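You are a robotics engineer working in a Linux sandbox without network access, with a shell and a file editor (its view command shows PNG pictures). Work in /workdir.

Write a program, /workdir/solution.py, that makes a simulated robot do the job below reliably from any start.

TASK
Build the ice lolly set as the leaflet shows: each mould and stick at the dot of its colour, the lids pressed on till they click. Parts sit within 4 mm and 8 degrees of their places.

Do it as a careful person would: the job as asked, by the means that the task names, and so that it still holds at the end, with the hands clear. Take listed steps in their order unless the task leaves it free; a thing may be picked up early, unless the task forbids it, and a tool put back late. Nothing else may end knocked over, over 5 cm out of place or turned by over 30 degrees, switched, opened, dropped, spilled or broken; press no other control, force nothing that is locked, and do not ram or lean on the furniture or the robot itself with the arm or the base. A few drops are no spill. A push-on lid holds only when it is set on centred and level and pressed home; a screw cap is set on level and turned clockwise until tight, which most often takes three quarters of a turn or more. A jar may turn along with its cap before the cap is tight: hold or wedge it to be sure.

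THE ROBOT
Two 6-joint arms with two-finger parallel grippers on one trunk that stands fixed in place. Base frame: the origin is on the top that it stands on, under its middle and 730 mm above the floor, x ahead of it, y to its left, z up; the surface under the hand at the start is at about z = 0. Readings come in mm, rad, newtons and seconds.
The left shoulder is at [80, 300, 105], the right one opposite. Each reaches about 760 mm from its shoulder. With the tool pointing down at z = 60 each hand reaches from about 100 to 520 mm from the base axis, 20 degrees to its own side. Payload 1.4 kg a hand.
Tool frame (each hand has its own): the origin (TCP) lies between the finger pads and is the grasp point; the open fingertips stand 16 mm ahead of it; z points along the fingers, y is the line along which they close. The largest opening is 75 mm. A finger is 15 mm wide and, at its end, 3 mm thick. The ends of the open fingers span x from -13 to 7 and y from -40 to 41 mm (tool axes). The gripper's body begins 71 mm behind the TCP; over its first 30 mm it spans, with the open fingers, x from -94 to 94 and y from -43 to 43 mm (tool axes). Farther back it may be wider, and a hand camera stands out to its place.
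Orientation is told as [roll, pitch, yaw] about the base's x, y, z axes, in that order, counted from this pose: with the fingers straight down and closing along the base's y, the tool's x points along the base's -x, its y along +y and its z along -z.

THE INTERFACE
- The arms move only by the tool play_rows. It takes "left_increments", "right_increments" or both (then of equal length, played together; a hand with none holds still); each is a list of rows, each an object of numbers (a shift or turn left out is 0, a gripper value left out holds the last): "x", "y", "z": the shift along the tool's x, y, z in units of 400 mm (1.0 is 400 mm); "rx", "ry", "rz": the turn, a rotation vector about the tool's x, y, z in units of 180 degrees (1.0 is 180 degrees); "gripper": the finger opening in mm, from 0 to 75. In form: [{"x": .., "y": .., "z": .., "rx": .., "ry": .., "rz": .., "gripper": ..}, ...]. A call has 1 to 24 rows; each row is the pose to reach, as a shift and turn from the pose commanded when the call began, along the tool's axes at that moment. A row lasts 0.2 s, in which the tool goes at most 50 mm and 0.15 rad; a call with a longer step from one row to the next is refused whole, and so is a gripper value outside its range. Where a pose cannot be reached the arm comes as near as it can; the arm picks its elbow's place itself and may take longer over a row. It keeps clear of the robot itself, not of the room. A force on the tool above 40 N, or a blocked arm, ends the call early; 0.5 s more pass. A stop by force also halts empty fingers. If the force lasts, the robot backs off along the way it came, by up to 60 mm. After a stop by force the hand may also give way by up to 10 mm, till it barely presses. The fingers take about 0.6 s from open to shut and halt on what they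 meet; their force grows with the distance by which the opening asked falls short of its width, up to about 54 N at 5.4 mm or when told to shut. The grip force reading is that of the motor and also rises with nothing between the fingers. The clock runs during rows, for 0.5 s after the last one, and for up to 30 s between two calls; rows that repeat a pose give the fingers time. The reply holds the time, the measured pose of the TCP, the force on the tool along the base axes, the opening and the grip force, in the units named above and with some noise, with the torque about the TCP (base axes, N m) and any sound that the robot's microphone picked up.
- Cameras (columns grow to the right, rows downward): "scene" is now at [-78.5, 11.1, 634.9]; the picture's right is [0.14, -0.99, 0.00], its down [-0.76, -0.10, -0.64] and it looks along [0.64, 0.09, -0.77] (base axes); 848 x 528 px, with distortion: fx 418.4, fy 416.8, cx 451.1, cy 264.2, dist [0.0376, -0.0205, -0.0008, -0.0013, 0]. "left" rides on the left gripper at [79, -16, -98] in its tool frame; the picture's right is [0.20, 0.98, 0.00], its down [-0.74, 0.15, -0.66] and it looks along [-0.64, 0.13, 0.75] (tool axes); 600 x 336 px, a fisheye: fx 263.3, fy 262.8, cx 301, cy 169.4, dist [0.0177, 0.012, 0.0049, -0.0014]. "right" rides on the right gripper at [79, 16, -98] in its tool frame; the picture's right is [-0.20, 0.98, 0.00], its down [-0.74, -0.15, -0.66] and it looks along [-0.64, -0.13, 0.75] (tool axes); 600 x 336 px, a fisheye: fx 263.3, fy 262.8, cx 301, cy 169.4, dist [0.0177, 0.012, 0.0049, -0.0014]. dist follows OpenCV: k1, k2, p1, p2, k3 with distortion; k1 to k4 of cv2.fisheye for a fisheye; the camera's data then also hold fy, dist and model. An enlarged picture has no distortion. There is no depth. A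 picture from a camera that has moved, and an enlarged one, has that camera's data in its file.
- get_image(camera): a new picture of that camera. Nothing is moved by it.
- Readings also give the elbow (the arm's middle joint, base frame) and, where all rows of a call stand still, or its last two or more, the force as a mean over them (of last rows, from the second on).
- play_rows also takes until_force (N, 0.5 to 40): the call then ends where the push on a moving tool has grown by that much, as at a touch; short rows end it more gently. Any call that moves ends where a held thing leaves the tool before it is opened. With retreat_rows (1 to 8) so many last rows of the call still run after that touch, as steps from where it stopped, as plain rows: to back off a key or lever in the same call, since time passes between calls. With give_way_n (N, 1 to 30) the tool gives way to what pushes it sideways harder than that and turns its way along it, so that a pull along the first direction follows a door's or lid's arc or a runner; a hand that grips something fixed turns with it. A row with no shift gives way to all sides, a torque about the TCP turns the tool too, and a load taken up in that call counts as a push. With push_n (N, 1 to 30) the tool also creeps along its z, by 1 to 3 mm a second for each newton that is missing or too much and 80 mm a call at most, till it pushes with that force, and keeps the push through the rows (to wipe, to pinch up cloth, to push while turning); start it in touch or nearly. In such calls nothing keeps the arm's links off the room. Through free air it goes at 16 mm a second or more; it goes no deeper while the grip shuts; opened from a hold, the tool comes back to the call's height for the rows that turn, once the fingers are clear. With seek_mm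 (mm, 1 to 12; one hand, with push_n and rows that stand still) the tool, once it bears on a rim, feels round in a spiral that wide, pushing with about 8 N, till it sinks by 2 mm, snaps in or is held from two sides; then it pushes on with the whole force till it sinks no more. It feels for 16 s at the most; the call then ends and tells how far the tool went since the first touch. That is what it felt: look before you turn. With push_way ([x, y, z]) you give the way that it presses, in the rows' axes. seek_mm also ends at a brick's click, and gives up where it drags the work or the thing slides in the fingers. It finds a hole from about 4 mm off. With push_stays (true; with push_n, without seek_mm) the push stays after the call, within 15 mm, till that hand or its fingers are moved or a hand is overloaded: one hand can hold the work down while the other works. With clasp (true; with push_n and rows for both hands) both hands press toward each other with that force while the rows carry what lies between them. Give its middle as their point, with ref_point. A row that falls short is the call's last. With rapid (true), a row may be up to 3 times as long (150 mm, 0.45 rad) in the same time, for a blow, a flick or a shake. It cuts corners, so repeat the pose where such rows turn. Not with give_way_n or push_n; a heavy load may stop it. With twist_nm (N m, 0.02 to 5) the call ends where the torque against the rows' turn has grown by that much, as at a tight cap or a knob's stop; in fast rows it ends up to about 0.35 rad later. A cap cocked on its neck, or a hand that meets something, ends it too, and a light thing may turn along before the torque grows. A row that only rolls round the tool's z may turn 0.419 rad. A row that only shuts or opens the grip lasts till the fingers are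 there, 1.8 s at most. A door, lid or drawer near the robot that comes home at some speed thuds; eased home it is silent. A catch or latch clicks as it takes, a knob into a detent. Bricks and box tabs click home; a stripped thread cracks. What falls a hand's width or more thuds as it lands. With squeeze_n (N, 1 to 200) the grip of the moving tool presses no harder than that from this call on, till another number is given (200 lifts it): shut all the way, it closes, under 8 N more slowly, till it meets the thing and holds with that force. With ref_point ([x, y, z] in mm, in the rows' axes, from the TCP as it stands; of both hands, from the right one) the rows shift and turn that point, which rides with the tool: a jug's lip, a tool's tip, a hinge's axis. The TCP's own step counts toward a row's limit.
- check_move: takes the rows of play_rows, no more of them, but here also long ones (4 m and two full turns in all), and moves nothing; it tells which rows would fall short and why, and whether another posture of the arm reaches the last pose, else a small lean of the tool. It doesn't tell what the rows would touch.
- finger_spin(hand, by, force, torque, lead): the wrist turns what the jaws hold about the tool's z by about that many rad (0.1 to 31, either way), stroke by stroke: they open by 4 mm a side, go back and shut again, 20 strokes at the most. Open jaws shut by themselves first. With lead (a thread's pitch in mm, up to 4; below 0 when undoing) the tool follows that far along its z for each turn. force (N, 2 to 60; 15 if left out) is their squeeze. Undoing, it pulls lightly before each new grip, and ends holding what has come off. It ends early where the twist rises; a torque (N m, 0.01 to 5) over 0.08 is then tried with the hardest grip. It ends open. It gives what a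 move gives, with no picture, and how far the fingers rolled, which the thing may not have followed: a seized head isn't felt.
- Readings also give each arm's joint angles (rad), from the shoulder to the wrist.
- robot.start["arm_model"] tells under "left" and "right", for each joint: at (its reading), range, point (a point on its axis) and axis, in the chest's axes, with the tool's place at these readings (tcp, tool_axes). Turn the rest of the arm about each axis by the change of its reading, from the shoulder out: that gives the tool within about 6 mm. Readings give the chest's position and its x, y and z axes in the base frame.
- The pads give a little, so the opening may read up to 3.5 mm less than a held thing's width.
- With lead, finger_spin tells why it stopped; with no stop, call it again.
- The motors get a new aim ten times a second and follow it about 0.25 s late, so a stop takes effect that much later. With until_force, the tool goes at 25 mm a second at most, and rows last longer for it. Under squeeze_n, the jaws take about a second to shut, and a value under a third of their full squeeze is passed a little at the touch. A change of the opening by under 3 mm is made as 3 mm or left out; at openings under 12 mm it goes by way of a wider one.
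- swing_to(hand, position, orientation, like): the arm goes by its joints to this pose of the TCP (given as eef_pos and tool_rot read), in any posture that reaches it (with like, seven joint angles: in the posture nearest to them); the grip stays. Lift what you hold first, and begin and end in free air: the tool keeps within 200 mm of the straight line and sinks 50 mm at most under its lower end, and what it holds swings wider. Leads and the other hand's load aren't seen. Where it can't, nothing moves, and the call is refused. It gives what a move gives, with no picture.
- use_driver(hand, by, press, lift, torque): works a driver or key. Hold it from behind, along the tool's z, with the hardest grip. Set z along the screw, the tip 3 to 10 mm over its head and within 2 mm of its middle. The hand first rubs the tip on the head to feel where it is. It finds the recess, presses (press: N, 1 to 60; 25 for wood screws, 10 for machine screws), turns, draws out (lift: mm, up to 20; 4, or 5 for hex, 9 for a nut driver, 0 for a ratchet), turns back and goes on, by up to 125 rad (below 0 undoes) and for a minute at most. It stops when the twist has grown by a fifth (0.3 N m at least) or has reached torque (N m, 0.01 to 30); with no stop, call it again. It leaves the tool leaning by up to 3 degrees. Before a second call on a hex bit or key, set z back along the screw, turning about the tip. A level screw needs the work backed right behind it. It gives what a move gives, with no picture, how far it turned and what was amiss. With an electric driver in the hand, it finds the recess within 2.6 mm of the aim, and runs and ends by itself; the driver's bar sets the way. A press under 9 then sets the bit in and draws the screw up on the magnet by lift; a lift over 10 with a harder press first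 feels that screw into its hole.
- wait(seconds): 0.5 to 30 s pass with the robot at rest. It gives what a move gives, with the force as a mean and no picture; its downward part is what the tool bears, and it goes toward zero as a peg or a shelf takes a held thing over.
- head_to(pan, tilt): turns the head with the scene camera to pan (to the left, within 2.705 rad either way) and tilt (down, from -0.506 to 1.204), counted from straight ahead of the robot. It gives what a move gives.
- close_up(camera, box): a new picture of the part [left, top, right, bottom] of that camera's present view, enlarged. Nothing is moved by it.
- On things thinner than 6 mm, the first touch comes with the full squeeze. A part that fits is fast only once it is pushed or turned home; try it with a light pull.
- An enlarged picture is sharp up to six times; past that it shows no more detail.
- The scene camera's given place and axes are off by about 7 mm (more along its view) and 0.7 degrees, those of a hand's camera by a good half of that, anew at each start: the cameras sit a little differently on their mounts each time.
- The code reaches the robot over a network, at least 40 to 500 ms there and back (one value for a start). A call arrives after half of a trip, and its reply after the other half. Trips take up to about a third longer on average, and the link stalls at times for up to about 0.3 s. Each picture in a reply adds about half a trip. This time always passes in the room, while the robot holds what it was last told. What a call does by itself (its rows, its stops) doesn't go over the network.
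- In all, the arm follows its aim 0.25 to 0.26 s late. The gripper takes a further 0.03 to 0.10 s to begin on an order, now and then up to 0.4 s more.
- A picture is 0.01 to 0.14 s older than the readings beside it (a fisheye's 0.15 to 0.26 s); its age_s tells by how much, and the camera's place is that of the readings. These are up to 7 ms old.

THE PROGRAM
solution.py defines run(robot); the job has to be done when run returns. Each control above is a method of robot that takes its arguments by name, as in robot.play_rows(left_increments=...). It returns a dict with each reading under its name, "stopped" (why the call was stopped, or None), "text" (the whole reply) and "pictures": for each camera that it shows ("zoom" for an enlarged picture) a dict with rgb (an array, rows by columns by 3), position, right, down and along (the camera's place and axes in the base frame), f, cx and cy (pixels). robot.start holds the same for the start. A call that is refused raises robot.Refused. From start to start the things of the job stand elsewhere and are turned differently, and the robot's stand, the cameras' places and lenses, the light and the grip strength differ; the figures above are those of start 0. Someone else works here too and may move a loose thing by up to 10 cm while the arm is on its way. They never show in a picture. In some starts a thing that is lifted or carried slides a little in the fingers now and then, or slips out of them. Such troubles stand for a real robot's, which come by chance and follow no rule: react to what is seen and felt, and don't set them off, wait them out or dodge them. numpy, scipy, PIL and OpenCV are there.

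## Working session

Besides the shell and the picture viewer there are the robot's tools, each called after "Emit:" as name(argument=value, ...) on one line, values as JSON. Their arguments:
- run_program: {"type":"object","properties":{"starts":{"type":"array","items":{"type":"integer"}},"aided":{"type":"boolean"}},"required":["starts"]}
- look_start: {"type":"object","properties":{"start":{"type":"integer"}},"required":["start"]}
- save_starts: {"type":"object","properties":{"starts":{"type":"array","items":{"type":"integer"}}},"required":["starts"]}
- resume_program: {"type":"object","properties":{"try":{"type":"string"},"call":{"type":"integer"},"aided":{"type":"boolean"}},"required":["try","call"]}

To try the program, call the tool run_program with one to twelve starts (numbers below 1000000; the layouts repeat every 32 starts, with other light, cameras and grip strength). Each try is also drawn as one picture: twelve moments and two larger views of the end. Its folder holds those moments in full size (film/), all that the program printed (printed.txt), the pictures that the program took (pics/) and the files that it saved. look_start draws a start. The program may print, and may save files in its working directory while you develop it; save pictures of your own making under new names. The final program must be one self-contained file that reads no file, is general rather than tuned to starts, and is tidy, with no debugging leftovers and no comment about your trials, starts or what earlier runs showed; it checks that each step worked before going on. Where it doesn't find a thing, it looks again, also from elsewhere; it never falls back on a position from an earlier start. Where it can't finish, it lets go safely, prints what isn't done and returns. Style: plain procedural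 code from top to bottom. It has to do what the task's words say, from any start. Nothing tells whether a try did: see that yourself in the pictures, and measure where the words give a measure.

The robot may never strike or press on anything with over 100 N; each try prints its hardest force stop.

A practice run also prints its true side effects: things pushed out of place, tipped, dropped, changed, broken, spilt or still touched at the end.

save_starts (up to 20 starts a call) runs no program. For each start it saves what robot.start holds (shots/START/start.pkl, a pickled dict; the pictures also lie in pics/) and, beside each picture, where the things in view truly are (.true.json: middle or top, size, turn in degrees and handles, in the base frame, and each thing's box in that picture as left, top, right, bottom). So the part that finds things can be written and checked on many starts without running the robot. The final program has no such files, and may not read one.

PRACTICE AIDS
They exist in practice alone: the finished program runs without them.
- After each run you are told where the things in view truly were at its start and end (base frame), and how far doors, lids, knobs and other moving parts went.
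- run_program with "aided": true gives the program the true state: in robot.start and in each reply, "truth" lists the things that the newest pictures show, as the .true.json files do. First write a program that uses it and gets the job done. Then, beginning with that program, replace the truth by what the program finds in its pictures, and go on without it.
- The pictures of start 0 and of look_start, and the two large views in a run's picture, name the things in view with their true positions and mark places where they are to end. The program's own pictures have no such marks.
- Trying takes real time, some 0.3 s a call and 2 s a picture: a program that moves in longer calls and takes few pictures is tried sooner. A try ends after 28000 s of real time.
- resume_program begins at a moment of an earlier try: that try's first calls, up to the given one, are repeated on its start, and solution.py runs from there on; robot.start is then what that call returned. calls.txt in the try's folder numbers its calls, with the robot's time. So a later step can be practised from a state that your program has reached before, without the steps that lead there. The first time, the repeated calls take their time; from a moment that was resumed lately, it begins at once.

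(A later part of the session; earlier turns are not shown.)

```bash
cd /workdir; wc -l src/*.py; cat src/p6*.py
```

```text
    97 src/p1_geometry.py
   196 src/p2_shapes.py
   169 src/p3_arm.py
   262 src/p4_vision.py
   389 src/p5_survey.py
   273 src/p6_motion.py
   242 src/p7_plan.py
   548 src/p8_work.py
  2176 total
# ---------------------------------------------------------------- keeping clear

def balls_of(item):
    return placed(item.T, item.shape.balls)


def arm_balls(arm, angles, opening, loaded=False):
    links = arm.fix @ link_poses(angles, arm.hand)
    parts = arm_parts(arm, links, opening)[:5]
    if loaded:
        parts.append(thing(arm.held.kind, T=links[..., 6, :, :] @ arm.grasp))
    return np.concatenate([balls_of(part) for part in parts], -2)


def clearance(balls, things, most=40.0):
    """For each set of balls, how near it comes to any of the things."""
    flat = balls.reshape(-1, 4).astype(np.float32)
    gaps = np.full(len(flat), most, np.float32)
    for item in things:
        M = inv(item.T).astype(np.float32)
        local = flat[:, :3] @ M[:3, :3].T + M[:3, 3]
        outside = np.abs(local - np.float32(item.shape.middle)) - np.float32(item.shape.half)
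        near = np.flatnonzero(np.maximum(np.maximum(outside[:, 0], outside[:, 1]), outside[:, 2]) - flat[:, 3] < gaps)
        local, least = local[near].T, gaps[near] + flat[near, 3]
        for middle, half in zip(np.float32(item.shape.box_middles), np.float32(item.shape.box_halves)):
            outside = np.abs(local - middle[:, None]) - half[:, None]
            least = np.minimum(least, norm(np.maximum(outside, 0), axis=0) + np.minimum(outside.max(0), 0))
        gaps[near] = least - flat[near, 3]
    return gaps.reshape(balls.shape[:-1]).min(-1, initial=most)


def other_arm(job, arm):
    return job.arms["left" if arm.hand == "right" else "right"]


def obstacles(job, but=None):
    return job.room + [item for item in everything(job) if item is not but]


# ---------------------------------------------------------------- moving

class Stuck(Exception):
    """A step did not work."""


PARKED = np.array([0, -0.6, 1.25, 1.45, 0, 0])


def take_in(job, reply):
    for hand, arm in job.arms.items():
        note_tool(arm, read_tool(reply, hand))
        arm.opening = reply[hand + "_opening"]
    job.clicks += "snap" in reply["text"] or "click" in reply["text"]
    job.touching = "leant on" in reply["text"]


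def swing(job, arm):
    """Rows count from the commanded pose, which a stop leaves unknown. This commands it outright, where that can be done.

    An arm that has turned over is parked instead.
    """
    command = arm.command if joint_room(arm.command) > -0.5 else PARKED
    T = tool_pose(command, arm.hand) @ inv(FINGERS_DOWN)
    turn = np.array([np.arctan2(T[2, 1], T[2, 2]), -np.arcsin(T[2, 0]), heading(T[:3, 0])])
    with suppress(job.robot.Refused):
        take_in(job, job.robot.swing_to(hand=arm.hand, position=T[:3, 3].tolist(), orientation=turn.tolist()))
        arm.command, arm.astray = command, False


def rows_for(arm, commands):
    return [dict(zip(("x", "y", "z", "rx", "ry", "rz"), np.r_[step[:3, 3] / 400, turn_of(step) / np.pi].tolist()))
            for step in inv(tool_pose(arm.command, arm.hand)) @ tool_pose(commands, arm.hand)]


def allowed(job, arm, T):
    """Whether the robot lets the tool go to this pose, as it keeps clear of itself."""
    rows = rows_for(arm, motor_angles(arm, link_angles(arm, T))[None])
    return "no clear posture" not in job.robot.check_move(**{arm.hand + "_increments": rows})["text"]


def play(job, arm, commands, opening=None, **options):
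    """Takes the motors through these angles, a row for each."""
    commands = between(arm, [arm.command, *commands], 40)[1:]
    for part in np.split(commands, range(24, len(commands), 24)):
        rows = rows_for(arm, part)
        if opening is not None:
            rows[0]["gripper"] = float(np.clip(opening, 0, 75))
        try:
            reply = job.robot.play_rows(**{arm.hand + "_increments": rows}, **options)
        except job.robot.Refused as why:
            raise Stuck(f"the {arm.hand} arm refuses: {why}")
        take_in(job, reply)
        if reply["stopped"] or "out of reach" in reply["text"]:
            arm.command, arm.astray = arm.q, True
            raise Stuck(f"the {arm.hand} arm was stopped: {reply['stopped'] or 'out of reach'}")
        arm.command = part[-1]


def between(arm, corners, step):
    """Postures from corner to corner, so close that the tool goes about step mm from one to the next."""
    way = [corners[0]]
    for a, b in zip(corners, corners[1:]):
        tools = tool_pose(np.linspace(a, b, 7), arm.hand)
        length = 6 * (np.array([gap_between(A, B) for A, B in zip(tools, tools[1:])]) * (1, 280)).max()
        way += list(np.linspace(a, b, int(max(length, 150 * np.abs(b - a).max()) / step) + 2)[1:])
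    return np.array(way)


def route(job, arm, goal, opening):
    """Postures from the present one to the goal that keep clear of everything, and their clearances."""
    things = obstacles(job, arm.held) + parts_now(other_arm(job, arm))
    ends = np.array([arm.angles, goal])
    up = -np.eye(6)[1] * (tool_pose(ends, arm.hand)[:, 2, 3:] < 340)
    vias = [[]] + [ends + lift * up for lift in (0.1, 0.22, 0.4, 0.6)]
    for _ in range(60):
        lifts, shake = job.random.uniform(0, 0.5, (2, 1)), job.random.normal(0, (0.15, 0.05, 0.15, 0.2, 0.2, 0.2), (2, 6))
        vias.append(ends + lifts * up + shake * job.random.uniform(0.2, 1.5))
    trials = []
    for via in vias:
        way = between(arm, [arm.angles] + [np.clip(q, JOINT_LOW + 0.08, JOINT_HIGH - 0.08) for q in via] + [goal], 11)
        gaps = clearance(arm_balls(arm, way, opening, arm.held is not None), things, 80) - arm.doubt
        gaps = np.minimum(gaps, body_room(way - arm.zero))
        gone = 2.0 * np.arange(len(way))
        wanted = np.minimum(22, np.minimum(gaps[0] + gone, gaps[-1] + gone[::-1]) - 2)
        trials.append(((wanted - gaps).max(), way, gaps))
        if trials[-1][0] <= 0:
            break
    _, way, gaps = min(trials, key=lambda trial: trial[0])
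    if gaps.min() < min(6, gaps[0] - 1.5, gaps[-1] - 1.5):
        raise Stuck(f"the {arm.hand} arm has no free way")
    return way, gaps


def yielding(arm, angles, force):
    """How far the soft joints have to be commanded past this posture to push down with this force."""
    links = arm.fix @ link_poses(angles, arm.hand)
    point = links[6, :3, 3] if arm.held is None else carry(links[6] @ arm.grasp, arm.held.shape.middle)
    return joint_torques(links, point, -Z * force) / STIFFNESS


def drive(job, arm, way, opening=None, force=0):
    """Takes the links through these postures. Each command leads its joint by what the friction will keep back."""
    gone, commands = np.zeros(6), []
    for before, angles in zip([arm.angles, *way], way):
        gone = angles - before + gone * (gone * (angles - before) > 0)
        friction = FRICTION + PLAY + DRAG * np.abs(weight_torques(angles, arm.hand))
        lead = friction * np.tanh(gone / (0.2 * DEG)) + yielding(arm, angles, force)
        commands.append(motor_angles(arm, angles) + arm.bias + lead)
    if joint_room(np.array(commands)).min() < -0.06:
        raise Stuck(f"the {arm.hand} arm cannot reach that far")
    play(job, arm, np.clip(commands, JOINT_LOW + 0.005, JOINT_HIGH - 0.005), opening)
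    if np.abs(way[-1] - arm.angles).max() < 0.7 * DEG:
        arm.bias = np.clip(arm.bias + 0.2 * (way[-1] - arm.angles), -0.4 * DEG, 0.4 * DEG)


def travel(job, arm, goal, opening=None):
    """Goes to a posture through free air, slowly where it comes near to things."""
    if arm.astray:
        swing(job, arm)
    arm.fix = arm.stand
    way, gaps = route(job, arm, goal, max(arm.opening, opening or 0))
    kept = [k for k in range(1, len(way)) if k % 3 == 0 or gaps[max(k - 2, 0):k + 3].min() < 25 or k >= len(way) - 2]
    drive(job, arm, way[kept], opening)
    check_hold(arm)


def park(job, arm):
    if np.abs(arm.angles - PARKED).max() > 0.15:
        travel(job, arm, PARKED)


def park_both(job):
    for arm in job.arms.values():
        park(job, arm)


def reach(job, arm, T, step=10, force=0):
    """Goes straight to a pose nearby, bearing down with this force."""
    distance, angle = gap_between(arm.T, T)
    count = int(max(distance / step, angle / 0.06)) + 1
    drive(job, arm, link_angles(arm, np.array([blend(arm.T, T, (k + 1) / count) for k in range(count)])), force=force)


def settle(job, arm, T, within=0.7, tries=4):
    """Reaches till the fingers, or the foot of what they hold, are there. Gives what is left to go."""
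    point = np.zeros(3) if arm.held is None else arm.grasp[:3, 3]
    for _ in range(tries):
        reach(job, arm, T)
        if job.touching:
            raise Stuck(f"the {arm.hand} arm touches something")
        left = carry(T, point) - carry(arm.T, point)
        if norm(left * (1, 1, 0.4)) < within and gap_between(arm.T, T)[1] < within * DEG:
            break
    return left


def set_fingers(job, arm, opening, squeeze=200):
    play(job, arm, [arm.command] * 2, opening, squeeze_n=squeeze)


def lost_hold(arm):
    return arm.held is not None and arm.opening < min(3, arm.width - 3)


def check_hold(arm):
    if lost_hold(arm):
        raise Stuck(f"the {arm.held.colour} {arm.held.kind} has left the fingers")


# ---------------------------------------------------------------- calibrating an arm

def viewpoints(job, arm, points, count):
    """Postures, unlike one another, from which the hand's camera sees most of the points past the fingers."""
    yaw, tilt, swing, across, down, far = job.random.uniform((-2.4, -0.4, -0.5, -0.6, -0.45, 170),
                                                             (2.4, 0.6, 0.5, 0.6, 0.4, 340), (20000, 6)).T
    tools = spin(Z, yaw) @ spin(Y, -tilt) @ spin(X, swing) @ FINGERS_DOWN
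    cameras = tools @ arm.mount @ spin(Y, across) @ spin(X, -down)
    tools[:, :3, 3] = points.mean(0) - cameras[:, :3, 3] - far[:, None] * cameras[:, :3, 2]
    angles = link_angles(arm, tools)
    view = wide_view(job, arm.hand)
    uv = project(view, (inv(tools @ arm.mount) @ np.c_[points, np.ones(len(points))].T)[:, :3].transpose(0, 2, 1))
    fingers = cv2.dilate(covered(view, parts_now(arm)[:3], view.image.shape[:2]), np.ones((15, 15)))
    shown = in_picture(view, uv, 25) & (np.abs(uv[..., 0] - view.lens["cx"]) < 230)
    shown[shown] = fingers[tuple(np.int32(uv[shown]).T[::-1])] == 0
    angles = angles[(room_at(angles) > 0.12) & (np.abs(angles[:, 4]) < 0.7) & (shown.mean(1) > 0.85)][:500]
    angles = angles[clearance(arm_balls(arm, angles, arm.opening), obstacles(job), 80) > 50]
    chosen = [np.median(angles, 0)] if len(angles) else []
    for _ in range(min(count, len(angles))):
        apart = norm((angles[:, None] - chosen) * (3, 2, 2, 1.5, 1.5, 1), axis=2).min(1)
        chosen.append(angles[apart.argmin() if len(chosen) == 1 else apart.argmax()])
    return chosen[1:]


def fit_arm(job, arm, sightings):
    """The joints' zeros, the camera's mount and the arm's stand that explain where its camera was seen to be."""
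    doubt = np.r_[np.full(6, 0.04), spread(3, 3, 0.35, 0.35), spread(1.5, 0.5, 0.1, 0.35)]

    def misfit(x):
        arm.zero, arm.mount, arm.stand = x[:6], arm.told_mount @ pose(x[6:9], x[9:12]), nudge(job.base.T, x[12:])
        cameras = [arm.stand @ tool_pose(angles + arm.zero, arm.hand) @ arm.mount for angles, _ in sightings]
        offs = [offset(job.base.T, seen @ inv(camera)) for (_, seen), camera in zip(sightings, cameras)]
        return np.r_[(offs / spread(0.5, 0.5, 0.25, 0.15)).ravel(), x / doubt]

    misfit(least_squares(misfit, np.zeros(18), x_scale=doubt, loss="soft_l1", f_scale=2).x)
    arm.fix = arm.stand
    note_tool(arm, tool_pose(arm.q, arm.hand))


def calibrate(job, arm):
    """Looks at the base from several sides to learn where the camera and fingers truly are; says whether it could."""
    dots, sightings, arm.doubt = dots_on(job.base, job.dots), [], 30
    points = np.vstack([carry(job.base.T, square(PLATE, 270, 70))] + [dot.T[:3, 3] for dot in dots])
    set_fingers(job, arm, 15)
    for angles in viewpoints(job, arm, points, 14):
        travel(job, arm, angles)
        take_in(job, job.robot.wait(seconds=0.5))
        view = wide_view(job, arm.hand)
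        seen = base_by_dots(job, view)
        if seen is None:
            continue
        view.T = job.base.T @ inv(seen) @ view.T
        fit([view], [job.base] + dots, [freedom([view], job.base.T, spread(8, 15, 3, 3))], everything(job),
            (6, 4, 3, 2, 1.5, 1, 0.7, 0.5))
        if job.base.match > 0.55:
            sightings.append((arm.angles - arm.zero, view.T))
            fit_arm(job, arm, sightings)
            arm.doubt = max(0, 24 - 6 * len(sightings))
        if len(sightings) == 8:
            break
    park(job, arm)
    return len(sightings) >= 5
```

```bash
cd /workdir; cat src/p7*.py
```

```text
# ---------------------------------------------------------------- planning

STANDOFF, SPARE = 45, 12      # how far off the fingers wait, and how much wider than a part they open
# A grip: the tool's pose in the part's axes and the width that it holds; the same as the fingers come to the part.
GRIP = [("tool", float, (4, 4)), ("width", float), ("coming", float, (4, 4)), ("opening", float), ("cost", float)]


def seated(job, kind, x=None):
    return [item for item in job.parts if item.kind == kind and item.seat is not None and x in (None, item.seat)]


def hosts_of(job, kind, x):
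    return seated(job, KINDS[kind].host, x if kind in ("lid", "stick") else None)


def drawn_pose(job, kind, x):
    """Where the leaflet shows a part of this kind, x along the base."""
    return job.base.T @ pose((x, 0, KINDS[kind].level))


def seat_pose(job, kind, x):
    """As drawn, but over the mouth of what takes the part, which has some play of its own."""
    shifts = []
    for host in hosts_of(job, kind, x):
        mouth = Z * host.shape.half[2] * (1 if host.kind == "deck" else 2)
        shifts.append(carry(host.T, mouth) - carry(drawn_pose(job, host.kind, host.seat), mouth))
    return pose(np.mean(shifts or [np.zeros(3)], 0) * (1, 1, 0)) @ drawn_pose(job, kind, x)


def grips_of(job, kind, count=2000, skew=0.0):
    """Ways to hold a part, drawn by lot. Where the fingers come askew, it turns into line as they shut."""
    grips, holds = np.recarray(count, GRIP), KINDS[kind].holds
    rank = job.random.integers(len(holds), size=count)
    places, lines, grips.width = (np.array(column, float)[rank] for column in zip(*holds))
    y = lines * job.random.choice((-1, 1), (count, 1))
    z = unit(np.cross(y, np.where(np.abs(y[:, 2:]) < 0.9, Z, X)))
    frames = np.tile(UPRIGHT, (count, 1, 1))
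    frames[:, :3] = np.stack([np.cross(y, z), y, z, places], 2)
    pitch, short = job.random.uniform((-np.pi, 2), (np.pi, 13), (count, 2)).T
    roll, yaw = job.random.uniform(-skew, skew, (2, count)) * job.random.integers(2, size=(2, count))
    tools, askew = spin(Y, pitch) @ slide(X, 2) @ slide(Z, -short), np.hypot(roll, yaw)
    grips.tool, grips.coming = frames @ tools, frames @ spin(Z, yaw) @ spin(X, roll) @ tools
    grips.opening = np.minimum(grips.width / np.cos(askew) + 20 * np.tan(askew) + SPARE, 75)
    grips.cost = 0.6 * rank / len(holds) + 0.02 * short + 0.15 * np.maximum(short - 10, 0) + (askew / (13 * DEG)) ** 2
    if kind == "stick":     # held by its flat faces, it has no give and binds easily
        grips.cost += 3 * (grips.width < 11)
    if kind == "lid":       # held by its long sides, it tips easily
        grips.cost += 0.8 * (grips.width < 40)
    return grips


def gap_cost(gaps):
    return np.where(gaps > 0.5, 2 * np.exp(-np.maximum(gaps, 0) / 5), np.inf)


def above(arm, T, height, straight=0):
    """The tool this far over T. Higher than straight, it leans outward as far as the wrist needs."""
    T = raised(T, height)
    for _ in range(4 if height > straight else 0):
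        q = link_angles(arm, T) - arm.zero
        lean = 0.7 * np.clip(q[..., 3] - JOINT_HIGH[3] + 0.1, 0, 0.1)
        T[..., :3, :3] = (spin(Z, q[..., 0]) @ spin(Y, -lean) @ spin(Z, -q[..., 0]) @ T)[..., :3, :3]
    return T


def awkwardness(arm, tools, openings, depth, things, item=None, margin=0):
    """For each pose, how tight it is for the joints and among things to come down to it, the last depth mm straight."""
    costs = np.full(len(tools), np.inf)
    things = things + [thing("upper arm", T=link_poses(PARKED, hand)[1]) for hand in SIDE if hand != arm.hand]
    reached = np.flatnonzero((joint_room(link_angles(arm, tools) - arm.zero) > 0.04) & (tools[:, 2, 2] < 0))
    for some in np.array_split(reached, len(reached) // 400 + 1):
        ways = link_angles(arm, np.stack([above(arm, tools[some], height, depth)
                                          for height in sorted({0, 14, 30, STANDOFF, depth})], 1))
        room, stretch = room_at(ways - arm.zero).min(1), np.maximum(1.1 - ways[..., 2].min(1), 0)
        costs[some] = np.where(room > 0.04 + 0.01 * margin, 0.08 / np.maximum(room, 0.04), np.inf)
        costs[some] += 0.3 * ways[:, 0, 4] ** 2 + 5 * stretch ** 2
        for heights in (slice(1), slice(1, None)):
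            ways, some = ways[np.isfinite(costs[some])], some[np.isfinite(costs[some])]
            balls = arm_balls(arm, ways[:, heights], openings[some, None])
            gaps = clearance(balls, things, 25).min(1)
            if item is not None:
                gaps = np.minimum(gaps, 4 * clearance(balls, [item], 9).min(1) - 2)
            costs[some] += gap_cost(gaps - margin) / balls.shape[1]
    return costs


def lift_for(job, item):
    """How far the item has to go straight up to be free."""
    others = [other for other in everything(job) if other is not item and other.kind != "leaflet"]
    free = [height for height in (8, 18, 42) if clearance(balls_of(thing(item.kind, T=raised(item.T, height))), others) > 2]
    return min(free, default=KINDS[item.kind].depth + 12)


def best_few(costs, count):
    order = np.argsort(costs)[:count]
    return order[np.isfinite(costs[order])]


def picks_for(job, arm, item, grips):
    """Those of the grips with which the arm can pick the item up, the easiest first."""
    tools, stretch = item.T @ grips.coming, norm(middle_of(item)[:2] - (60, 300 * SIDE[arm.hand])) / 560
    grips.cost += awkwardness(arm, tools, grips.opening, lift_for(job, item), obstacles(job, item), item)
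    grips.cost += stretch ** 4 + 0.5 * (1 + tools[:, 2, 2]) + job.random.uniform(0, 0.5, len(grips)) * job.failures
    return grips[best_few(grips.cost, 1000)]


def seat_costs(job, arm, item, x, grips, margin=1.5):
    """For each grip, the cost of seating the part with it, and the pose of the part that is best for that."""
    goals = seat_pose(job, item.kind, x) @ KINDS[item.kind].same
    costs = np.array([awkwardness(arm, goal @ grips.tool, grips.width + 9, KINDS[item.kind].depth + 20,
                                  obstacles(job, item), thing(item.kind, T=goal), margin) for goal in goals])
    # With the fingers too steep or too flat, the wrist gives way under a push.
    tilts = np.arccos(np.clip(-(goals[:, None] @ grips.tool)[..., 2, 2], -1, 1))
    costs += (6 if item.kind == "lid" else 1) * (tilts - 15 * DEG) ** 2
    return costs.min(0), goals[costs.argmin(0)]


def meeting(job, item, giver, taker, given, taken):
    """The cost and the part's pose for passing it in mid air from one grip to another."""
    count = 3000
    poses = (spin(Z, job.random.uniform(-np.pi, np.pi, count)) @ spin(Y, np.arccos(job.random.uniform(-1, 1, count)))
             @ spin(Z, job.random.uniform(-np.pi, np.pi, count)))
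    poses[:, :3, 3] = job.random.uniform((280, -60, 190), (420, 60, 300), (count, 3)) - poses[:, :3, :3] @ item.shape.middle
    ways = [link_angles(arm, poses[:, None] @ grip.tool @ slide(Z, [0, -STANDOFF]))
            for arm, grip in ((giver, given), (taker, taken))]
    room = np.minimum(room_at(ways[0]), room_at(ways[1])).min(1)
    costs = np.where(room > 0.1, 0.15 / np.maximum(room, 0.1) + poses[:, 2, 3] / 400, np.inf)
    for k in np.argsort(costs)[:10]:
        if np.isfinite(costs[k]):
            balls = [arm_balls(arm, way[k], 60) for arm, way in zip((giver, taker), ways)]
            apart = [clearance(one[0], arm_parts(arm, arm.fix @ link_poses(way[k, 0], arm.hand), 60)[3:])
                     for one, arm, way in zip(balls, (taker, giver), ways[::-1])]
            if min(apart + [clearance(one, obstacles(job, item)).min() for one in balls]) > 30:
                return costs[k], poses[k]
    return np.inf, None


def plan_passing(job, item, x, giver, firsts):
    """Plans for passing the item from one of these grips to the other hand, which seats it."""
    taker, seconds, pairs = other_arm(job, giver), grips_of(job, item.kind), []
    seconds.cost += seat_costs(job, taker, item, x, seconds)[0]
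    seconds = seconds[best_few(seconds.cost, 100)]
    balls = [balls_of(part) for part in hand_parts(taker, seconds.tool, seconds.opening)]
    for first in firsts:
        hand = hand_parts(giver, first.tool, first.width + SPARE)
        gaps = np.minimum(clearance(np.concatenate(balls, -2), hand), clearance(balls[2], hand) - 15)
        costs = first.cost + seconds.cost + 2 * gap_cost((gaps - 3) / 2)
        pairs += [(costs[k], first, seconds[k]) for k in best_few(costs, 2)]
    plans = []
    for cost, first, second in sorted(pairs, key=lambda pair: pair[0])[:40]:
        more, T = meeting(job, item, giver, taker, first, second)
        if T is not None:
            plans.append(Record(cost=cost + more, item=item, x=x, arm=giver, grip=first, meeting=T, second=second))
        if len(plans) == 4:
            break
    return plans


def cheapest(plans):
    return min(plans, key=lambda plan: plan.cost, default=Record(cost=np.inf))


def plan_for(job, item, x, thorough):
    """The cheapest way to bring the item to its seat: by one hand or, if thorough, also by both or by way of the table."""
    plans = []
    for count, skew in [(2000, 0), (40000, 24 * DEG)][:1 + thorough]:
        for arm in job.arms.values():
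            picks = picks_for(job, arm, item, grips_of(job, item.kind, count, skew * (not in_holder(item))))
            costs = picks.cost + seat_costs(job, arm, item, x, picks)[0]
            options = [(costs[k], picks[k], x) for k in best_few(costs, 1)]
            if thorough and len(picks):
                options.append((picks[0].cost + 6.5 + 3 * item.shifts, picks[0], None))
                plans += plan_passing(job, item, x, arm, picks[:100])
            plans += [Record(cost=cost, item=item, x=goal, arm=arm, grip=grip, meeting=None) for cost, grip, goal in options]
        if cheapest(plans).cost < 6:
            break
    return cheapest(plans)


def empty_holders(job):
    """The poses in which a stick would stand in the holders that are free."""
    poses = [tray.T @ slide(X, HOLDER_PITCH * k) for tray in stick_trays(job) for k in range(-2, 3)]
    return [T for T in poses if not any(in_holder(item) and gap_between(item.T, T)[0] < 20 for item in job.parts)]


def plan_by_holder(job, item, x, arm, grips):
    """The cheapest plan for standing a stick in an empty holder, where a new grip can take it on to its seat."""
    lying, plans = item.T, []
    for T in empty_holders(job) if item.kind == "stick" else ():
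        item.T = T
        onward = min(plan_for(job, item, x, False).cost, 7) + item.shifts
        for goal in T @ KINDS["stick"].same:
            costs = grips.cost + awkwardness(arm, goal @ grips.tool, grips.width + 9, HOLDER + 20, obstacles(job, item), item)
            plans += [Record(cost=costs[k] / 2 + onward, item=item, x=None, arm=arm, grip=grips[k], meeting=None, holder=goal)
                      for k in best_few(costs, 1)]
    item.T = lying
    return cheapest(plans)


def plan_dragging(job, item, count=10000):
    """Plans for drawing the item over the table, under the shut fingers, to where it is easy to pick up."""
    yaw, tilt, swing, way, far = job.random.uniform((-np.pi, -0.9, -0.6, -np.pi, 30), (np.pi, 0.9, 0.6, np.pi, 120), (count, 5)).T
    tools = spin(Z, yaw) @ spin(Y, tilt) @ spin(X, swing) @ FINGERS_DOWN
    tips = placed(tools, np.c_[square(16, 10, 6, (2, 0)), np.zeros(4)])[..., :3]
    tools[:, :3, 3] = np.r_[middle_of(item)[:2], corners_of(item)[:, 2].max()] - tips[np.arange(count), tips[..., 2].argmin(1)]
    shifts = np.array([spin(Z, way) @ slide(X, share * far) @ spin(Z, -way) for share in (0, 0.25, 0.5, 0.75, 1)])
    things, lying, plans = obstacles(job, item), item.T, []
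    free = clearance(placed(raised(shifts @ lying, 4), item.shape.balls), things)
    for arm in job.arms.values():
        costs, ends = np.where(free[1:].min(0) > min(free[0, 0], 2), -far / 100, np.inf), shifts[-1] @ lying
        for shift in shifts[::2]:
            some = np.isfinite(costs)
            costs[some] += awkwardness(arm, shift[some] @ tools[some], np.zeros(some.sum()), 8, things) / 3
        for k in [k for k in best_few(costs, 40) if allowed(job, arm, raised(tools[k], -15))][:10]:
            item.T = ends[k]
            after = min(picks_for(job, one, item, grips_of(job, item.kind)).cost.min(initial=8) for one in job.arms.values())
            plans.append(Record(cost=7 + (costs[k] + after) / 2, item=item, arm=arm, touch=inv(lying) @ tools[k],
                                shift=shifts[-1, k]))
        item.T = lying
    return plans


def choose(job, seats):
    """The plan for the first of the seats that is easy to fill, else for the easiest."""
    wanted = [(item, x) for kind, colour, x in seats for item in loose_parts(job) if (item.kind, item.colour) == (kind, colour)]
    plans = []
    for thorough in (False, True):
        for item, x in wanted:
            plans.append(plan_for(job, item, x, thorough))
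            if in_holder(item) and plans[-1].cost > 4:
                plans += [plan_by_holder(job, item, x, arm, picks_for(job, arm, item, grips_of(job, "stick", 6000)))
                          for arm in job.arms.values()]
            if cheapest(plans).cost < (7 if thorough else 4):
                return cheapest(plans)
    if wanted and cheapest(plans).cost > 10:
        park_both(job)
        plans += plan_dragging(job, wanted[job.failures % len(wanted)][0])
    if cheapest(plans).cost == np.inf:
        raise Stuck(f"no {seats[0][0]} can be taken hold of")
    return cheapest(plans)
```

```bash
cd /workdir; cat src/p8*.py | head -520
```

```text
# ---------------------------------------------------------------- handling parts

def stand_of(job):
    return [job.base] + [item for item in job.parts if item.seat is not None]


def slip_of(arm, share=1.0):
    """How the held part may have moved: mostly along the pads, and turning between them. A thin one lies flat on them."""
    tilt = (0.15 if arm.width < 11 else 1.5 * share) * DEG
    return freedom([arm.held], arm.T, (3 * share, 0.8 * share, 3 * share, tilt, 5 * share * DEG, tilt))


def look(job, arm, points, targets, freedoms, rough=()):
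    """Fits the targets to close views from the hand and from the head, and puts the hand's pose right."""
    views = [close_view(job, camera, points) for camera in (arm.hand, "scene")]
    riders = [views[0]] + ([] if arm.held is None else [arm.held])
    doubt = spread(1 + norm(arm.T[:2, 3] - job.base.T[:2, 3]) / 120, 1.2, 0.3, 0.3)
    cameras = [freedom(riders, arm.T, doubt), freedom(views[1:], arm.T, spread(0.5, 0.5, 0.02, 0.02))]
    fit(views, targets, freedoms + cameras, everything(job), rough=rough)
    T = views[0].T @ inv(arm.mount)
    arm.fix, arm.T = T @ inv(arm.T) @ arm.fix, T
    if arm.held is not None:
        arm.grasp = inv(T) @ arm.held.T
    return views


def plain_to_see(item):
    return item.match > 0.55 and item.support > 0.45 * item.seen and item.seen > 0.8 * item.shape.radius


def around(item, margin):
    return corners_of(item) + margin * unit(corners_of(item) - middle_of(item))


def try_poses(job, views, item, poses, play):
    """While the item does not fit the views well, fits it from each of these poses, and keeps the best."""
    best = item.support, item.match, item.seen, item.T
    for (reaches, rough), T in product([((), ()), ((3, 2, 2, 1.2), ()), ((3, 2, 2, 1.2), (9, 6, 4))], poses):
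        if best[1] < 0.78:
            item.T = T
            fit(views, [item], [play()], everything(job), reaches + (0.7, 0.4, 0.3), rough)
            best = max(best, (item.support, item.match, item.seen, item.T), key=lambda trial: trial[0])
    item.support, item.match, item.seen, item.T = best


def see_held(job, arm, *others):
    """Finds how the part lies in the fingers, also where it has slid or lies in one of the other ways."""
    item, expected = arm.held, arm.grasp
    views = look(job, arm, around(item, 12), [item], [slip_of(arm)])
    slips = [(0, 0, turn) for turn in (0, 18, -18, 45, -45)] + [(8, 0, 0), (-8, 0, 0), (0, 8, 0), (0, -8, 0)]
    grasps = [*others] + [pose((x, 0, z), Y * turn * DEG) @ expected for x, z, turn in slips]
    try_poses(job, views, item, arm.T @ grasps, lambda: slip_of(arm, 3))
    arm.grasp = inv(arm.T) @ item.T if plain_to_see(item) else expected
    item.T = arm.T @ arm.grasp
    return views


def take_hold(job, arm, item, grip):
    """Shuts the fingers on the item, which comes into line with them, and checks that they hold it."""
    set_fingers(job, arm, 0, 45)
    if not max(grip.width - 5, 1) < arm.opening < grip.opening - SPARE + 3:
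        set_fingers(job, arm, grip.opening)
        raise Stuck(f"the fingers missed the {item.colour} {item.kind}")
    off = offset(arm.T, item.T @ grip.coming @ inv(arm.T)) * (1, 0, 1, 0, 1, 0)
    arm.held, arm.width, arm.grasp, item.sunk = item, grip.width, pose(off[:3], off[3:]) @ inv(grip.tool), -1


def present_grip(arm):
    return np.rec.array([(inv(arm.grasp), arm.width, inv(arm.grasp), arm.width + SPARE, 0)], GRIP)


def let_go(job, arm):
    set_fingers(job, arm, arm.width + 9)
    arm.held = None


def come_to(job, arm, item, tool, opening):
    """Takes the hand to just over a pose in the item's axes, after a close look at the item."""
    expected = item.T
    travel(job, arm, link_angles(arm, above(arm, item.T @ tool, STANDOFF)), opening)
    settle(job, arm, above(arm, item.T @ tool, STANDOFF - 8), 3, 2)
    loose = 0.1 if in_holder(item) else 1
    views = look(job, arm, around(item, 12), [item], [play_of(item, 4, 0.5, 2 * loose, 4 * loose)], (5,))
    try_poses(job, views, item, [expected], lambda: play_of(item, 12, 3, 10 * loose, 12 * loose))
    check_side(views, item, everything(job))
    if not plain_to_see(item):
        forget(job, item)
        if job.failures % 2:
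            survey(job, arm.hand)
        raise Stuck(f"the {item.colour} {item.kind} is not where it was")
    if not alike_poses(item.kind, item.T, expected, 9, 12 * DEG):
        raise Stuck(f"the {item.colour} {item.kind} has moved")
    settle(job, arm, above(arm, item.T @ tool, 24), 1.5, 3)


def leave(job, arm, item, T):
    """Takes the hand off the item, and sees whether it lies at T."""
    reach(job, arm, above(arm, arm.T, STANDOFF))
    item.T, item.shifts = T, item.shifts + 1
    put_at_rest(job, item)
    look(job, arm, around(item, 25), [item], [play_of(item, 4, 0.5, 2, 4)])
    if not plain_to_see(item):
        forget(job, item)


def drag(job, arm, item, touch, shift):
    come_to(job, arm, item, touch, 0)
    T = item.T @ touch
    settle(job, arm, raised(T, 5), 1.2, 3)
    reach(job, arm, raised(T, -2), 3)
    press(job, arm, 3)
    reach(job, arm, arm.T, force=3)
    reach(job, arm, shift @ T, 4, force=3)
    leave(job, arm, item, shift @ item.T)


def foot_shows(view, item):
    uv = pixels(view, carry(item.T, np.outer(range(6, 20), Z)))
    return (likeness(colours_at(view, uv[None]), item.colour, pale=True) * in_picture(view, uv)).mean() > 0.5


def pick(job, arm, item, grip):
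    come_to(job, arm, item, grip.coming, grip.opening)
    lying, lift, may_jam = item.T, lift_for(job, item) + 4, in_holder(item)
    if norm(settle(job, arm, lying @ grip.coming, 1.1, 4)) > 5:
        raise Stuck(f"something is in the way of the {item.colour} {item.kind}")
    take_hold(job, arm, item, grip)
    T = pose(np.clip((lying - arm.T @ arm.grasp)[:3, 3], -2, 2)) @ arm.T
    reach(job, arm, above(arm, T, max(lift, STANDOFF), lift), 7)
    check_hold(arm)
    views = see_held(job, arm, inv(grip.coming) @ grip.tool @ arm.grasp)
    if may_jam and item.match < 0.85 and not any(foot_shows(view, item) for view in views):
        settle(job, arm, T, 1.5, 2)
        let_go(job, arm)
        leave(job, arm, item, lying)
        raise Stuck(f"the {item.colour} stick jams in its holder and lifts the tray")


def hand_over(job, plan):
    """The other hand takes the part, which is held up for it."""
    item, giver, taker, grip = plan.item, plan.arm, other_arm(job, plan.arm), plan.second
    travel(job, giver, link_angles(giver, plan.meeting @ inv(giver.grasp)))
    see_held(job, giver)
    travel(job, taker, link_angles(taker, item.T @ grip.tool @ slide(Z, -STANDOFF)), grip.opening)
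    look(job, taker, around(item, 12), [item], [play_of(item, 2, 2, 2, 2)], (4,))
    giver.grasp = inv(giver.T) @ item.T
    check_hold(giver)
    if not plain_to_see(item):
        raise Stuck(f"the {taker.hand} camera does not make out the {item.colour} {item.kind}")
    settle(job, taker, item.T @ grip.tool @ slide(Z, -22), 1.5, 3)
    if norm(settle(job, taker, item.T @ grip.tool, 0.8, 3)) > 4:
        raise Stuck("the hands are in each other's way")
    take_hold(job, taker, item, grip)
    let_go(job, giver)
    reach(job, giver, giver.T @ slide(Z, -STANDOFF))
    check_hold(taker)
    park(job, giver)
    see_held(job, taker)


def find_stand(job):
    """Finds the base anew, with all that stands on it; says whether it has moved."""
    stand, before = stand_of(job), job.base.T
    T = base_by_dots(job, wide_view(job, "scene"))
    if T is not None and gap_between(T, before)[0] > 4:
        for item in stand:
            item.T = T @ inv(before) @ item.T
    view = close_view(job, "scene", around(job.base, 25))
    dots = dots_on(job.base, job.dots)
    marks = dots + [job.base] + seated(job, "deck")
    fit([view], marks, [freedom(stand + dots, job.base.T, spread(8, 0.01, 0.002, 3))], everything(job),
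        (4, 3, 2, 1.2, 0.7, 0.4, 0.3))
    if sum(plain_to_see(mark) * (1 if mark.kind == "dot" else 3) for mark in marks) < 3:
        raise Stuck("the stand is not to be seen")
    return norm(corners_of(job.base) - carry(before, job.base.shape.corners), axis=1).max() > 2


def aim(job, arm, x, afresh):
    """Looks at the held part together with its seat and all that stands near. Gives the tool's pose for the part to be home.

    From close by the part hides its seat, which is then taken to be much where it was seen before.
    """
    item, hosts = arm.held, hosts_of(job, arm.held.kind, x)
    marks = [mark for kind in KINDS for mark in seated(job, kind) if abs(mark.seat - x) < 45 or "deck" in (kind, item.kind)]
    for mark in marks if afresh else ():
        if mark.kind != "deck":
            mark.T = nearest_pose(mark, seat_pose(job, mark.kind, mark.seat))
    sway = np.array([1.3, 0.7, 0.2, 0.7 * DEG, 1 * DEG, 0.8 * DEG]) * (1 if afresh else 0.35)
    freedoms = [slip_of(arm, 0.5 if afresh else 0.15), freedom(stand_of(job), job.base.T, spread(1, 0.02, 0.01, 0.3))]
    freedoms += [freedom([mark], mark.T @ pose(mark.shape.middle), sway) for mark in marks]
    mouth = carry(drawn_pose(job, item.kind, x), square(KINDS[item.kind].depth - 12, 70, 70))
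    expected = arm.grasp
    views = look(job, arm, np.vstack([around(item, 6), mouth]), [item, job.base] + marks, freedoms)
    try_poses(job, views, item, [arm.T @ expected], lambda: slip_of(arm, 0.5))
    arm.grasp = inv(arm.T) @ item.T
    if afresh and any(host.match < 0.35 and host.seen > host.shape.radius for host in hosts):
        raise Stuck(f"the seat of the {item.colour} {item.kind} is not as it was")
    unmoved = item.match > 0.45 and alike_poses(item.kind, arm.grasp, expected, 1.5, 2 * DEG)
    if not unmoved and not plain_to_see(item):
        see_held(job, arm)
        if not plain_to_see(item):
            raise Stuck(f"the {item.colour} {item.kind} does not show in the fingers")
    return nearest_pose(item, seat_pose(job, item.kind, x)) @ inv(arm.grasp)


def press(job, arm, force):
    """Pushes straight down with about this force, and eases off again."""
    bent = np.clip(arm.q + yielding(arm, arm.angles, force), JOINT_LOW, JOINT_HIGH)
    play(job, arm, list(between(arm, [arm.command, bent], 7)[1:]))
    play(job, arm, list(between(arm, [arm.command, arm.q], 15)[1:]))


def height_over(arm, home):
    """How far the held part still has to go down."""
    return (arm.T @ arm.grasp - home @ arm.grasp)[2, 3]


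def press_on(job, arm, home):
    """Presses the lid harder and harder till it clicks, unless it stands on the mould's rim."""
    clicks = job.clicks
    reach(job, arm, raised(home, -1), 3)
    for force in (8, 22, 31, 40):
        if job.clicks == clicks and (force < 10 or height_over(arm, home) < 4):
            press(job, arm, force)
    return job.clicks > clicks


def slide_in(job, arm, home, depth):
    """Lowers the part in stages, with a light push wherever it sticks. A stick that binds in its slot is left to slide home."""
    for height in [depth - 4] * (arm.held.kind == "stick") + [*range(depth - 14, 3, -13), 0]:
        settle(job, arm, raised(home, height - 1.5), 1.2, 2)
        if arm.held.kind == "stick" and height + 3 < height_over(arm, home) < depth - 11:
            reach(job, arm, raised(home, height_over(arm, home)))
            return True
        for force in (4, 8, 13):
            if height_over(arm, home) > (height + 3 if height else 1) and (force < 10 or height_over(arm, home) < depth - 3):
                press(job, arm, force)
        if height_over(arm, home) > height + 3:
            return False
    return True


def insert(job, arm, sight, goal, depth):
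    """Lines the part up by sight over its goal and lowers it in, this deep. Where it sticks, it is lifted for a new try."""
    for _ in range(3):
        home = sight(job, arm, goal, afresh=True)
        settle(job, arm, raised(home, depth + 14), 2, 2)
        for _ in range(3):
            settle(job, arm, raised(home, depth + 5), 1.2, 3)
            before, home = home, sight(job, arm, goal, afresh=False)
            if norm((home @ arm.grasp - before @ arm.grasp)[:3, 3] * (1, 1, 0.5)) < 1.8:
                break
        settle(job, arm, raised(home, depth + 2), 0.6 if depth < 30 else 0.9, 7)
        if press_on(job, arm, home) if arm.held.kind == "lid" else slide_in(job, arm, home, depth):
            return let_go(job, arm)
        reach(job, arm, raised(home, depth + 20), 7)
    raise Stuck(f"the {arm.held.colour} {arm.held.kind} does not go in")


def in_place(job, item, x):
    T = drawn_pose(job, item.kind, x)
    level = abs(middle_of(item)[2] - carry(T, item.shape.middle)[2]) < 2
    return plain_to_see(item) and level and alike_poses(item.kind, item.T, T, 4.5, (12 if item.kind == "filler" else 6) * DEG)


def place(job, arm, x):
    item = arm.held
    for _ in range(3):
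        costs, goals = seat_costs(job, arm, item, x, present_grip(arm), -2)
        if not np.isfinite(costs[0]):
            raise Stuck(f"the {item.colour} {item.kind} lies badly in the fingers")
        travel(job, arm, link_angles(arm, raised(goals[0] @ inv(arm.grasp), KINDS[item.kind].depth + 20)))
        if not find_stand(job):
            break
    insert(job, arm, aim, x, KINDS[item.kind].depth)
    item.seat = x
    reach(job, arm, above(arm, arm.T, STANDOFF))
    item.T = nearest_pose(item, seat_pose(job, item.kind, x))
    marks = [item] + (hosts_of(job, item.kind, x) or [job.base])
    views = look(job, arm, around(item, 25), marks, [play_of(item, 2, 2, 3, 3)])
    if item.kind != "lid" and not in_place(job, item, x):
        item.seat = None
        try_poses(job, views, item, [raised(item.T, height) for height in (0, 8)], lambda: play_of(item, 8, 8, 10, 10))
        if not plain_to_see(item):
            forget(job, item)
        raise Stuck(f"the {item.colour} {item.kind} is not in its place")


def free_spot(job, arm, x):
    """A pose in which the held part can be let go on the table, and from which it is easy to bring to its seat."""
    item, kind, count = arm.held, KINDS[arm.held.kind], 2500
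    things, held_at = obstacles(job, item), item.T
    for ways, drop in ((kind.steady, 0), (kind.steady, 6), ([0], 0), (kind.steady, 15), (range(len(kind.rests)), 30)):
        rests = np.array([resting(item.kind, None, kind.rests[k] @ same, 0, np.zeros(3)).T for k in ways for same in kind.same])
        poses = spin(Z, job.random.uniform(-np.pi, np.pi, count)) @ rests[job.random.integers(len(rests), size=count)]
        poses[:, :2, 3] += job.random.uniform((130, -450), (520, 450), (count, 2))
        free = clearance(balls_of(thing(item.kind, T=poses)), [other for other in things if other.kind != "table"], 70)
        poses, free = raised(poses[free > 15], drop), free[free > 15]
        costs = awkwardness(arm, poses @ inv(arm.grasp), np.full(len(poses), arm.width + 9), 8, things) - free / 30
        trials = []
        for k in best_few(costs + (poses[:, 2, 2] < 0.9), 12):
            item.T = raised(poses[k], -drop)
            trials.append((costs[k] + min(plan_for(job, item, x, False).cost, 7), k))
        item.T = held_at
        if trials:
            return poses[min(trials)[1]]
    raise Stuck(f"there is no room to put the {item.colour} {item.kind} down")


def aim_at_holder(job, arm, place, afresh):
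    """Looks at the held stick and the tray. Gives the tool's pose for the stick to stand at this place in the tray's axes."""
    item, tray = arm.held, stick_trays(job)[0]
    marks = [tray] + list(filter(in_holder, job.parts))
    look(job, arm, np.vstack([around(item, 6), carry(tray.T @ place, square(0, 120, 60))]), [item] + marks,
         [slip_of(arm, 1 if afresh else 0.5), freedom(marks, tray.T @ place, spread(2, 0.01, 0.002, 1))])
    if not plain_to_see(item) or tray.match < 0.5:
        raise Stuck(f"the {item.colour} stick does not show over its holder")
    return tray.T @ place @ inv(arm.grasp)


def put_in_holder(job, arm, T):
    """Stands the held stick in the holder at T."""
    item, tray = arm.held, stick_trays(job)[0]
    place = inv(tray.T) @ T
    travel(job, arm, link_angles(arm, raised(T @ inv(arm.grasp), HOLDER + 20)))
    insert(job, arm, aim_at_holder, place, HOLDER)
    leave(job, arm, item, tray.T @ place)


def put_down(job, arm):
    """Sets the held part on a free spot of the table, or a stick in a holder if it can."""
    item, x = arm.held, seat_for(job, arm.held)
    plan = plan_by_holder(job, item, x, arm, present_grip(arm))
    if plan.cost < np.inf and job.failures < 7:
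        return put_in_holder(job, arm, plan.holder)
    T = free_spot(job, arm, x)
    travel(job, arm, link_angles(arm, above(arm, T @ inv(arm.grasp), STANDOFF)))
    settle(job, arm, raised(T @ inv(arm.grasp), 6), 1.5, 3)
    settle(job, arm, raised(T @ inv(arm.grasp), -2), 1, 3)
    let_go(job, arm)
    leave(job, arm, item, T)


# ---------------------------------------------------------------- the job

AHEAD, ASIDE = (0, 0.9), [(0.7, 0.95), (-0.7, 0.95), (0, 1.2)]      # the head's pan and tilt


def empty_seats(job):
    """The seats that are still empty in the first unfinished step, each as kind, colour and place along the base."""
    row = list(zip(job.dots, SEATS))[::-1]
    steps = {"frame": [("blue", x) for x in SOCKETS], "deck": [("blue", 0)], "mould": row,
             "lid": [("white", x) for _, x in row], "stick": row, "filler": [("pink", FILLER_SEAT)]}
    for kind, seats in steps.items():
        empty = [(kind, colour, x) for colour, x in seats if not seated(job, kind, x)]
        if empty:
            return empty
    return []


def seat_for(job, item):
    return next(x for _, colour, x in empty_seats(job) if colour == item.colour)


def back_off(job, arm):
    """Where the hand is close to something, takes it up or back, whichever leaves it more room."""
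    things = obstacles(job, arm.held) + parts_now(other_arm(job, arm))
    poses = [arm.T, above(arm, arm.T, 35), arm.T @ pose(-Z * 35)]
    gaps = clearance(arm_balls(arm, link_angles(arm, np.array(poses)), arm.opening, arm.held is not None), things)
    if gaps[0] < 8:
        reach(job, arm, poses[1] if gaps[1] > min(gaps[2], 4) else poses[2])


def clear_hands(job):
    """After a step that failed: backs the hands off and parks the empty ones. Gives the arm that holds a part, if any."""
    take_in(job, job.robot.wait(seconds=1))
    for arm in sorted(job.arms.values(), key=lambda arm: arm.held is not None):
        if lost_hold(arm):
            forget(job, arm.held)
            arm.held = None
        back_off(job, arm)
        if arm.held is None:
            park(job, arm)
    return next((arm for arm in job.arms.values() if arm.held is not None), None)


def go_on_with(job, arm):
    """Tries again to seat the held part, first as it is and then with the other hand. Failing that, puts it down."""
    item, x = arm.held, seat_for(job, arm.held)
    see_held(job, arm)
    if job.failures < 3 and np.isfinite(seat_costs(job, arm, item, x, present_grip(arm), -2)[0][0]):
        return place(job, arm, x)
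    plan = cheapest(plan_passing(job, item, x, arm, present_grip(arm)))
    if job.failures > 4 or plan.cost == np.inf:
        return put_down(job, arm)
    hand_over(job, plan)
    place(job, other_arm(job, arm), x)


def all_found(job):
    return not any(missing(job, colour) for colour in WANTED)


def look_round(job, ways):
    """Looks for the parts that are not known with the head, ahead first and then these other ways."""
    survey(job, "scene")
    if ways and not all_found(job):
        for pan, tilt in ways:
            if not all_found(job):
                turn_head(job, pan, tilt)
                survey(job, "scene")
        turn_head(job, *AHEAD)
        wide_view(job, "scene")


def look_from_above(job, colour, kind):
    """Looks for a part with the hands' cameras, over the stand and over each patch of the table."""
    for spot in [middle_of(job.base)[:2]] + [(x, side * y) for y in (170, 420) for x in (240, 460) for side in (1, -1)]:
        arm = job.arms["left" if spot[1] > 0 else "right"]
        for angles in viewpoints(job, arm, square(20, 200, 200, spot), 2):
            if kind in missing(job, colour):
                travel(job, arm, angles)
                take_in(job, job.robot.wait(seconds=0.5))
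                survey(job, arm.hand)
        park(job, arm)


def find_in_seats(job):
    """A part that is missing may have dropped into its seat. A lid there has yet to be pressed on."""
    for kind, colour, x in empty_seats(job):
        if kind in missing(job, colour):
            item = thing(kind, colour, seat_pose(job, kind, x))
            view = close_view(job, "scene", around(item, 25))
            fit([view], [item], [play_of(item, 2, 2, 3, 3)], everything(job))
            if plain_to_see(item):
                job.parts.append(item)


def take_stock(job):
    """Makes sure that the loose parts lie where they are thought to, and looks for those that don't."""
    forget_the_gone(job)
    if not all_found(job):
        park_both(job)
        find_stand(job)
        find_in_seats(job)
        look_round(job, ASIDE if job.failures else [])
    find_stick_tray(job)
    for kind, colour, x in empty_seats(job):
        if job.failures > 1 and kind in missing(job, colour):
            look_from_above(job, colour, kind)
        for item in loose_parts(job):
            if (item.kind, item.colour) == (kind, colour) and kind != "lid" and in_place(job, item, x):
                item.seat = x


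def turn_head(job, pan, tilt):
    take_in(job, job.robot.head_to(pan=pan, tilt=tilt))


def prepare(job):
    """Finds the base, the room and the parts, and calibrates both arms."""
    turn_head(job, *AHEAD)
    for arm in job.arms.values():
        play(job, arm, [PARKED])
    for pan, tilt in [AHEAD] + ASIDE:
        turn_head(job, pan, tilt)
        if find_base(job):
            break
    else:
        raise Stuck("the base is not to be seen")
    turn_head(job, *AHEAD)
    view = wide_view(job, "scene")
    find_room(job, view)
    look_round(job, ASIDE)
    find_trays(job, view)
    for arm in job.arms.values():
        for _ in range(3):
            seen, moved = calibrate(job, arm), find_stand(job)
            if seen and not moved:
                break
        else:
            raise Stuck(f"the {arm.hand} camera does not make out the base")


def fill_a_seat(job):
    plan = choose(job, empty_seats(job))
    arm = plan.arm
    park(job, other_arm(job, arm))
    if hasattr(plan, "shift"):
        return drag(job, arm, plan.item, plan.touch, plan.shift)
    pick(job, arm, plan.item, plan.grip)
    if plan.meeting is not None:
        hand_over(job, plan)
        arm = other_arm(job, arm)
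    if plan.x is None:
        put_down(job, arm)
    else:
        place(job, arm, plan.x)


def build(job):
    for _ in range(70):
        try:
            holder = clear_hands(job) if job.failures else None
            if holder is not None:
                go_on_with(job, holder)
            else:
                take_stock(job)
                if not empty_seats(job):
                    return
                fill_a_seat(job)
            job.failures = 0
        except Stuck as why:
            job.failures += 1
            if job.failures > 7:
                raise
            print("Trying again:", why)


def finish(job):
```

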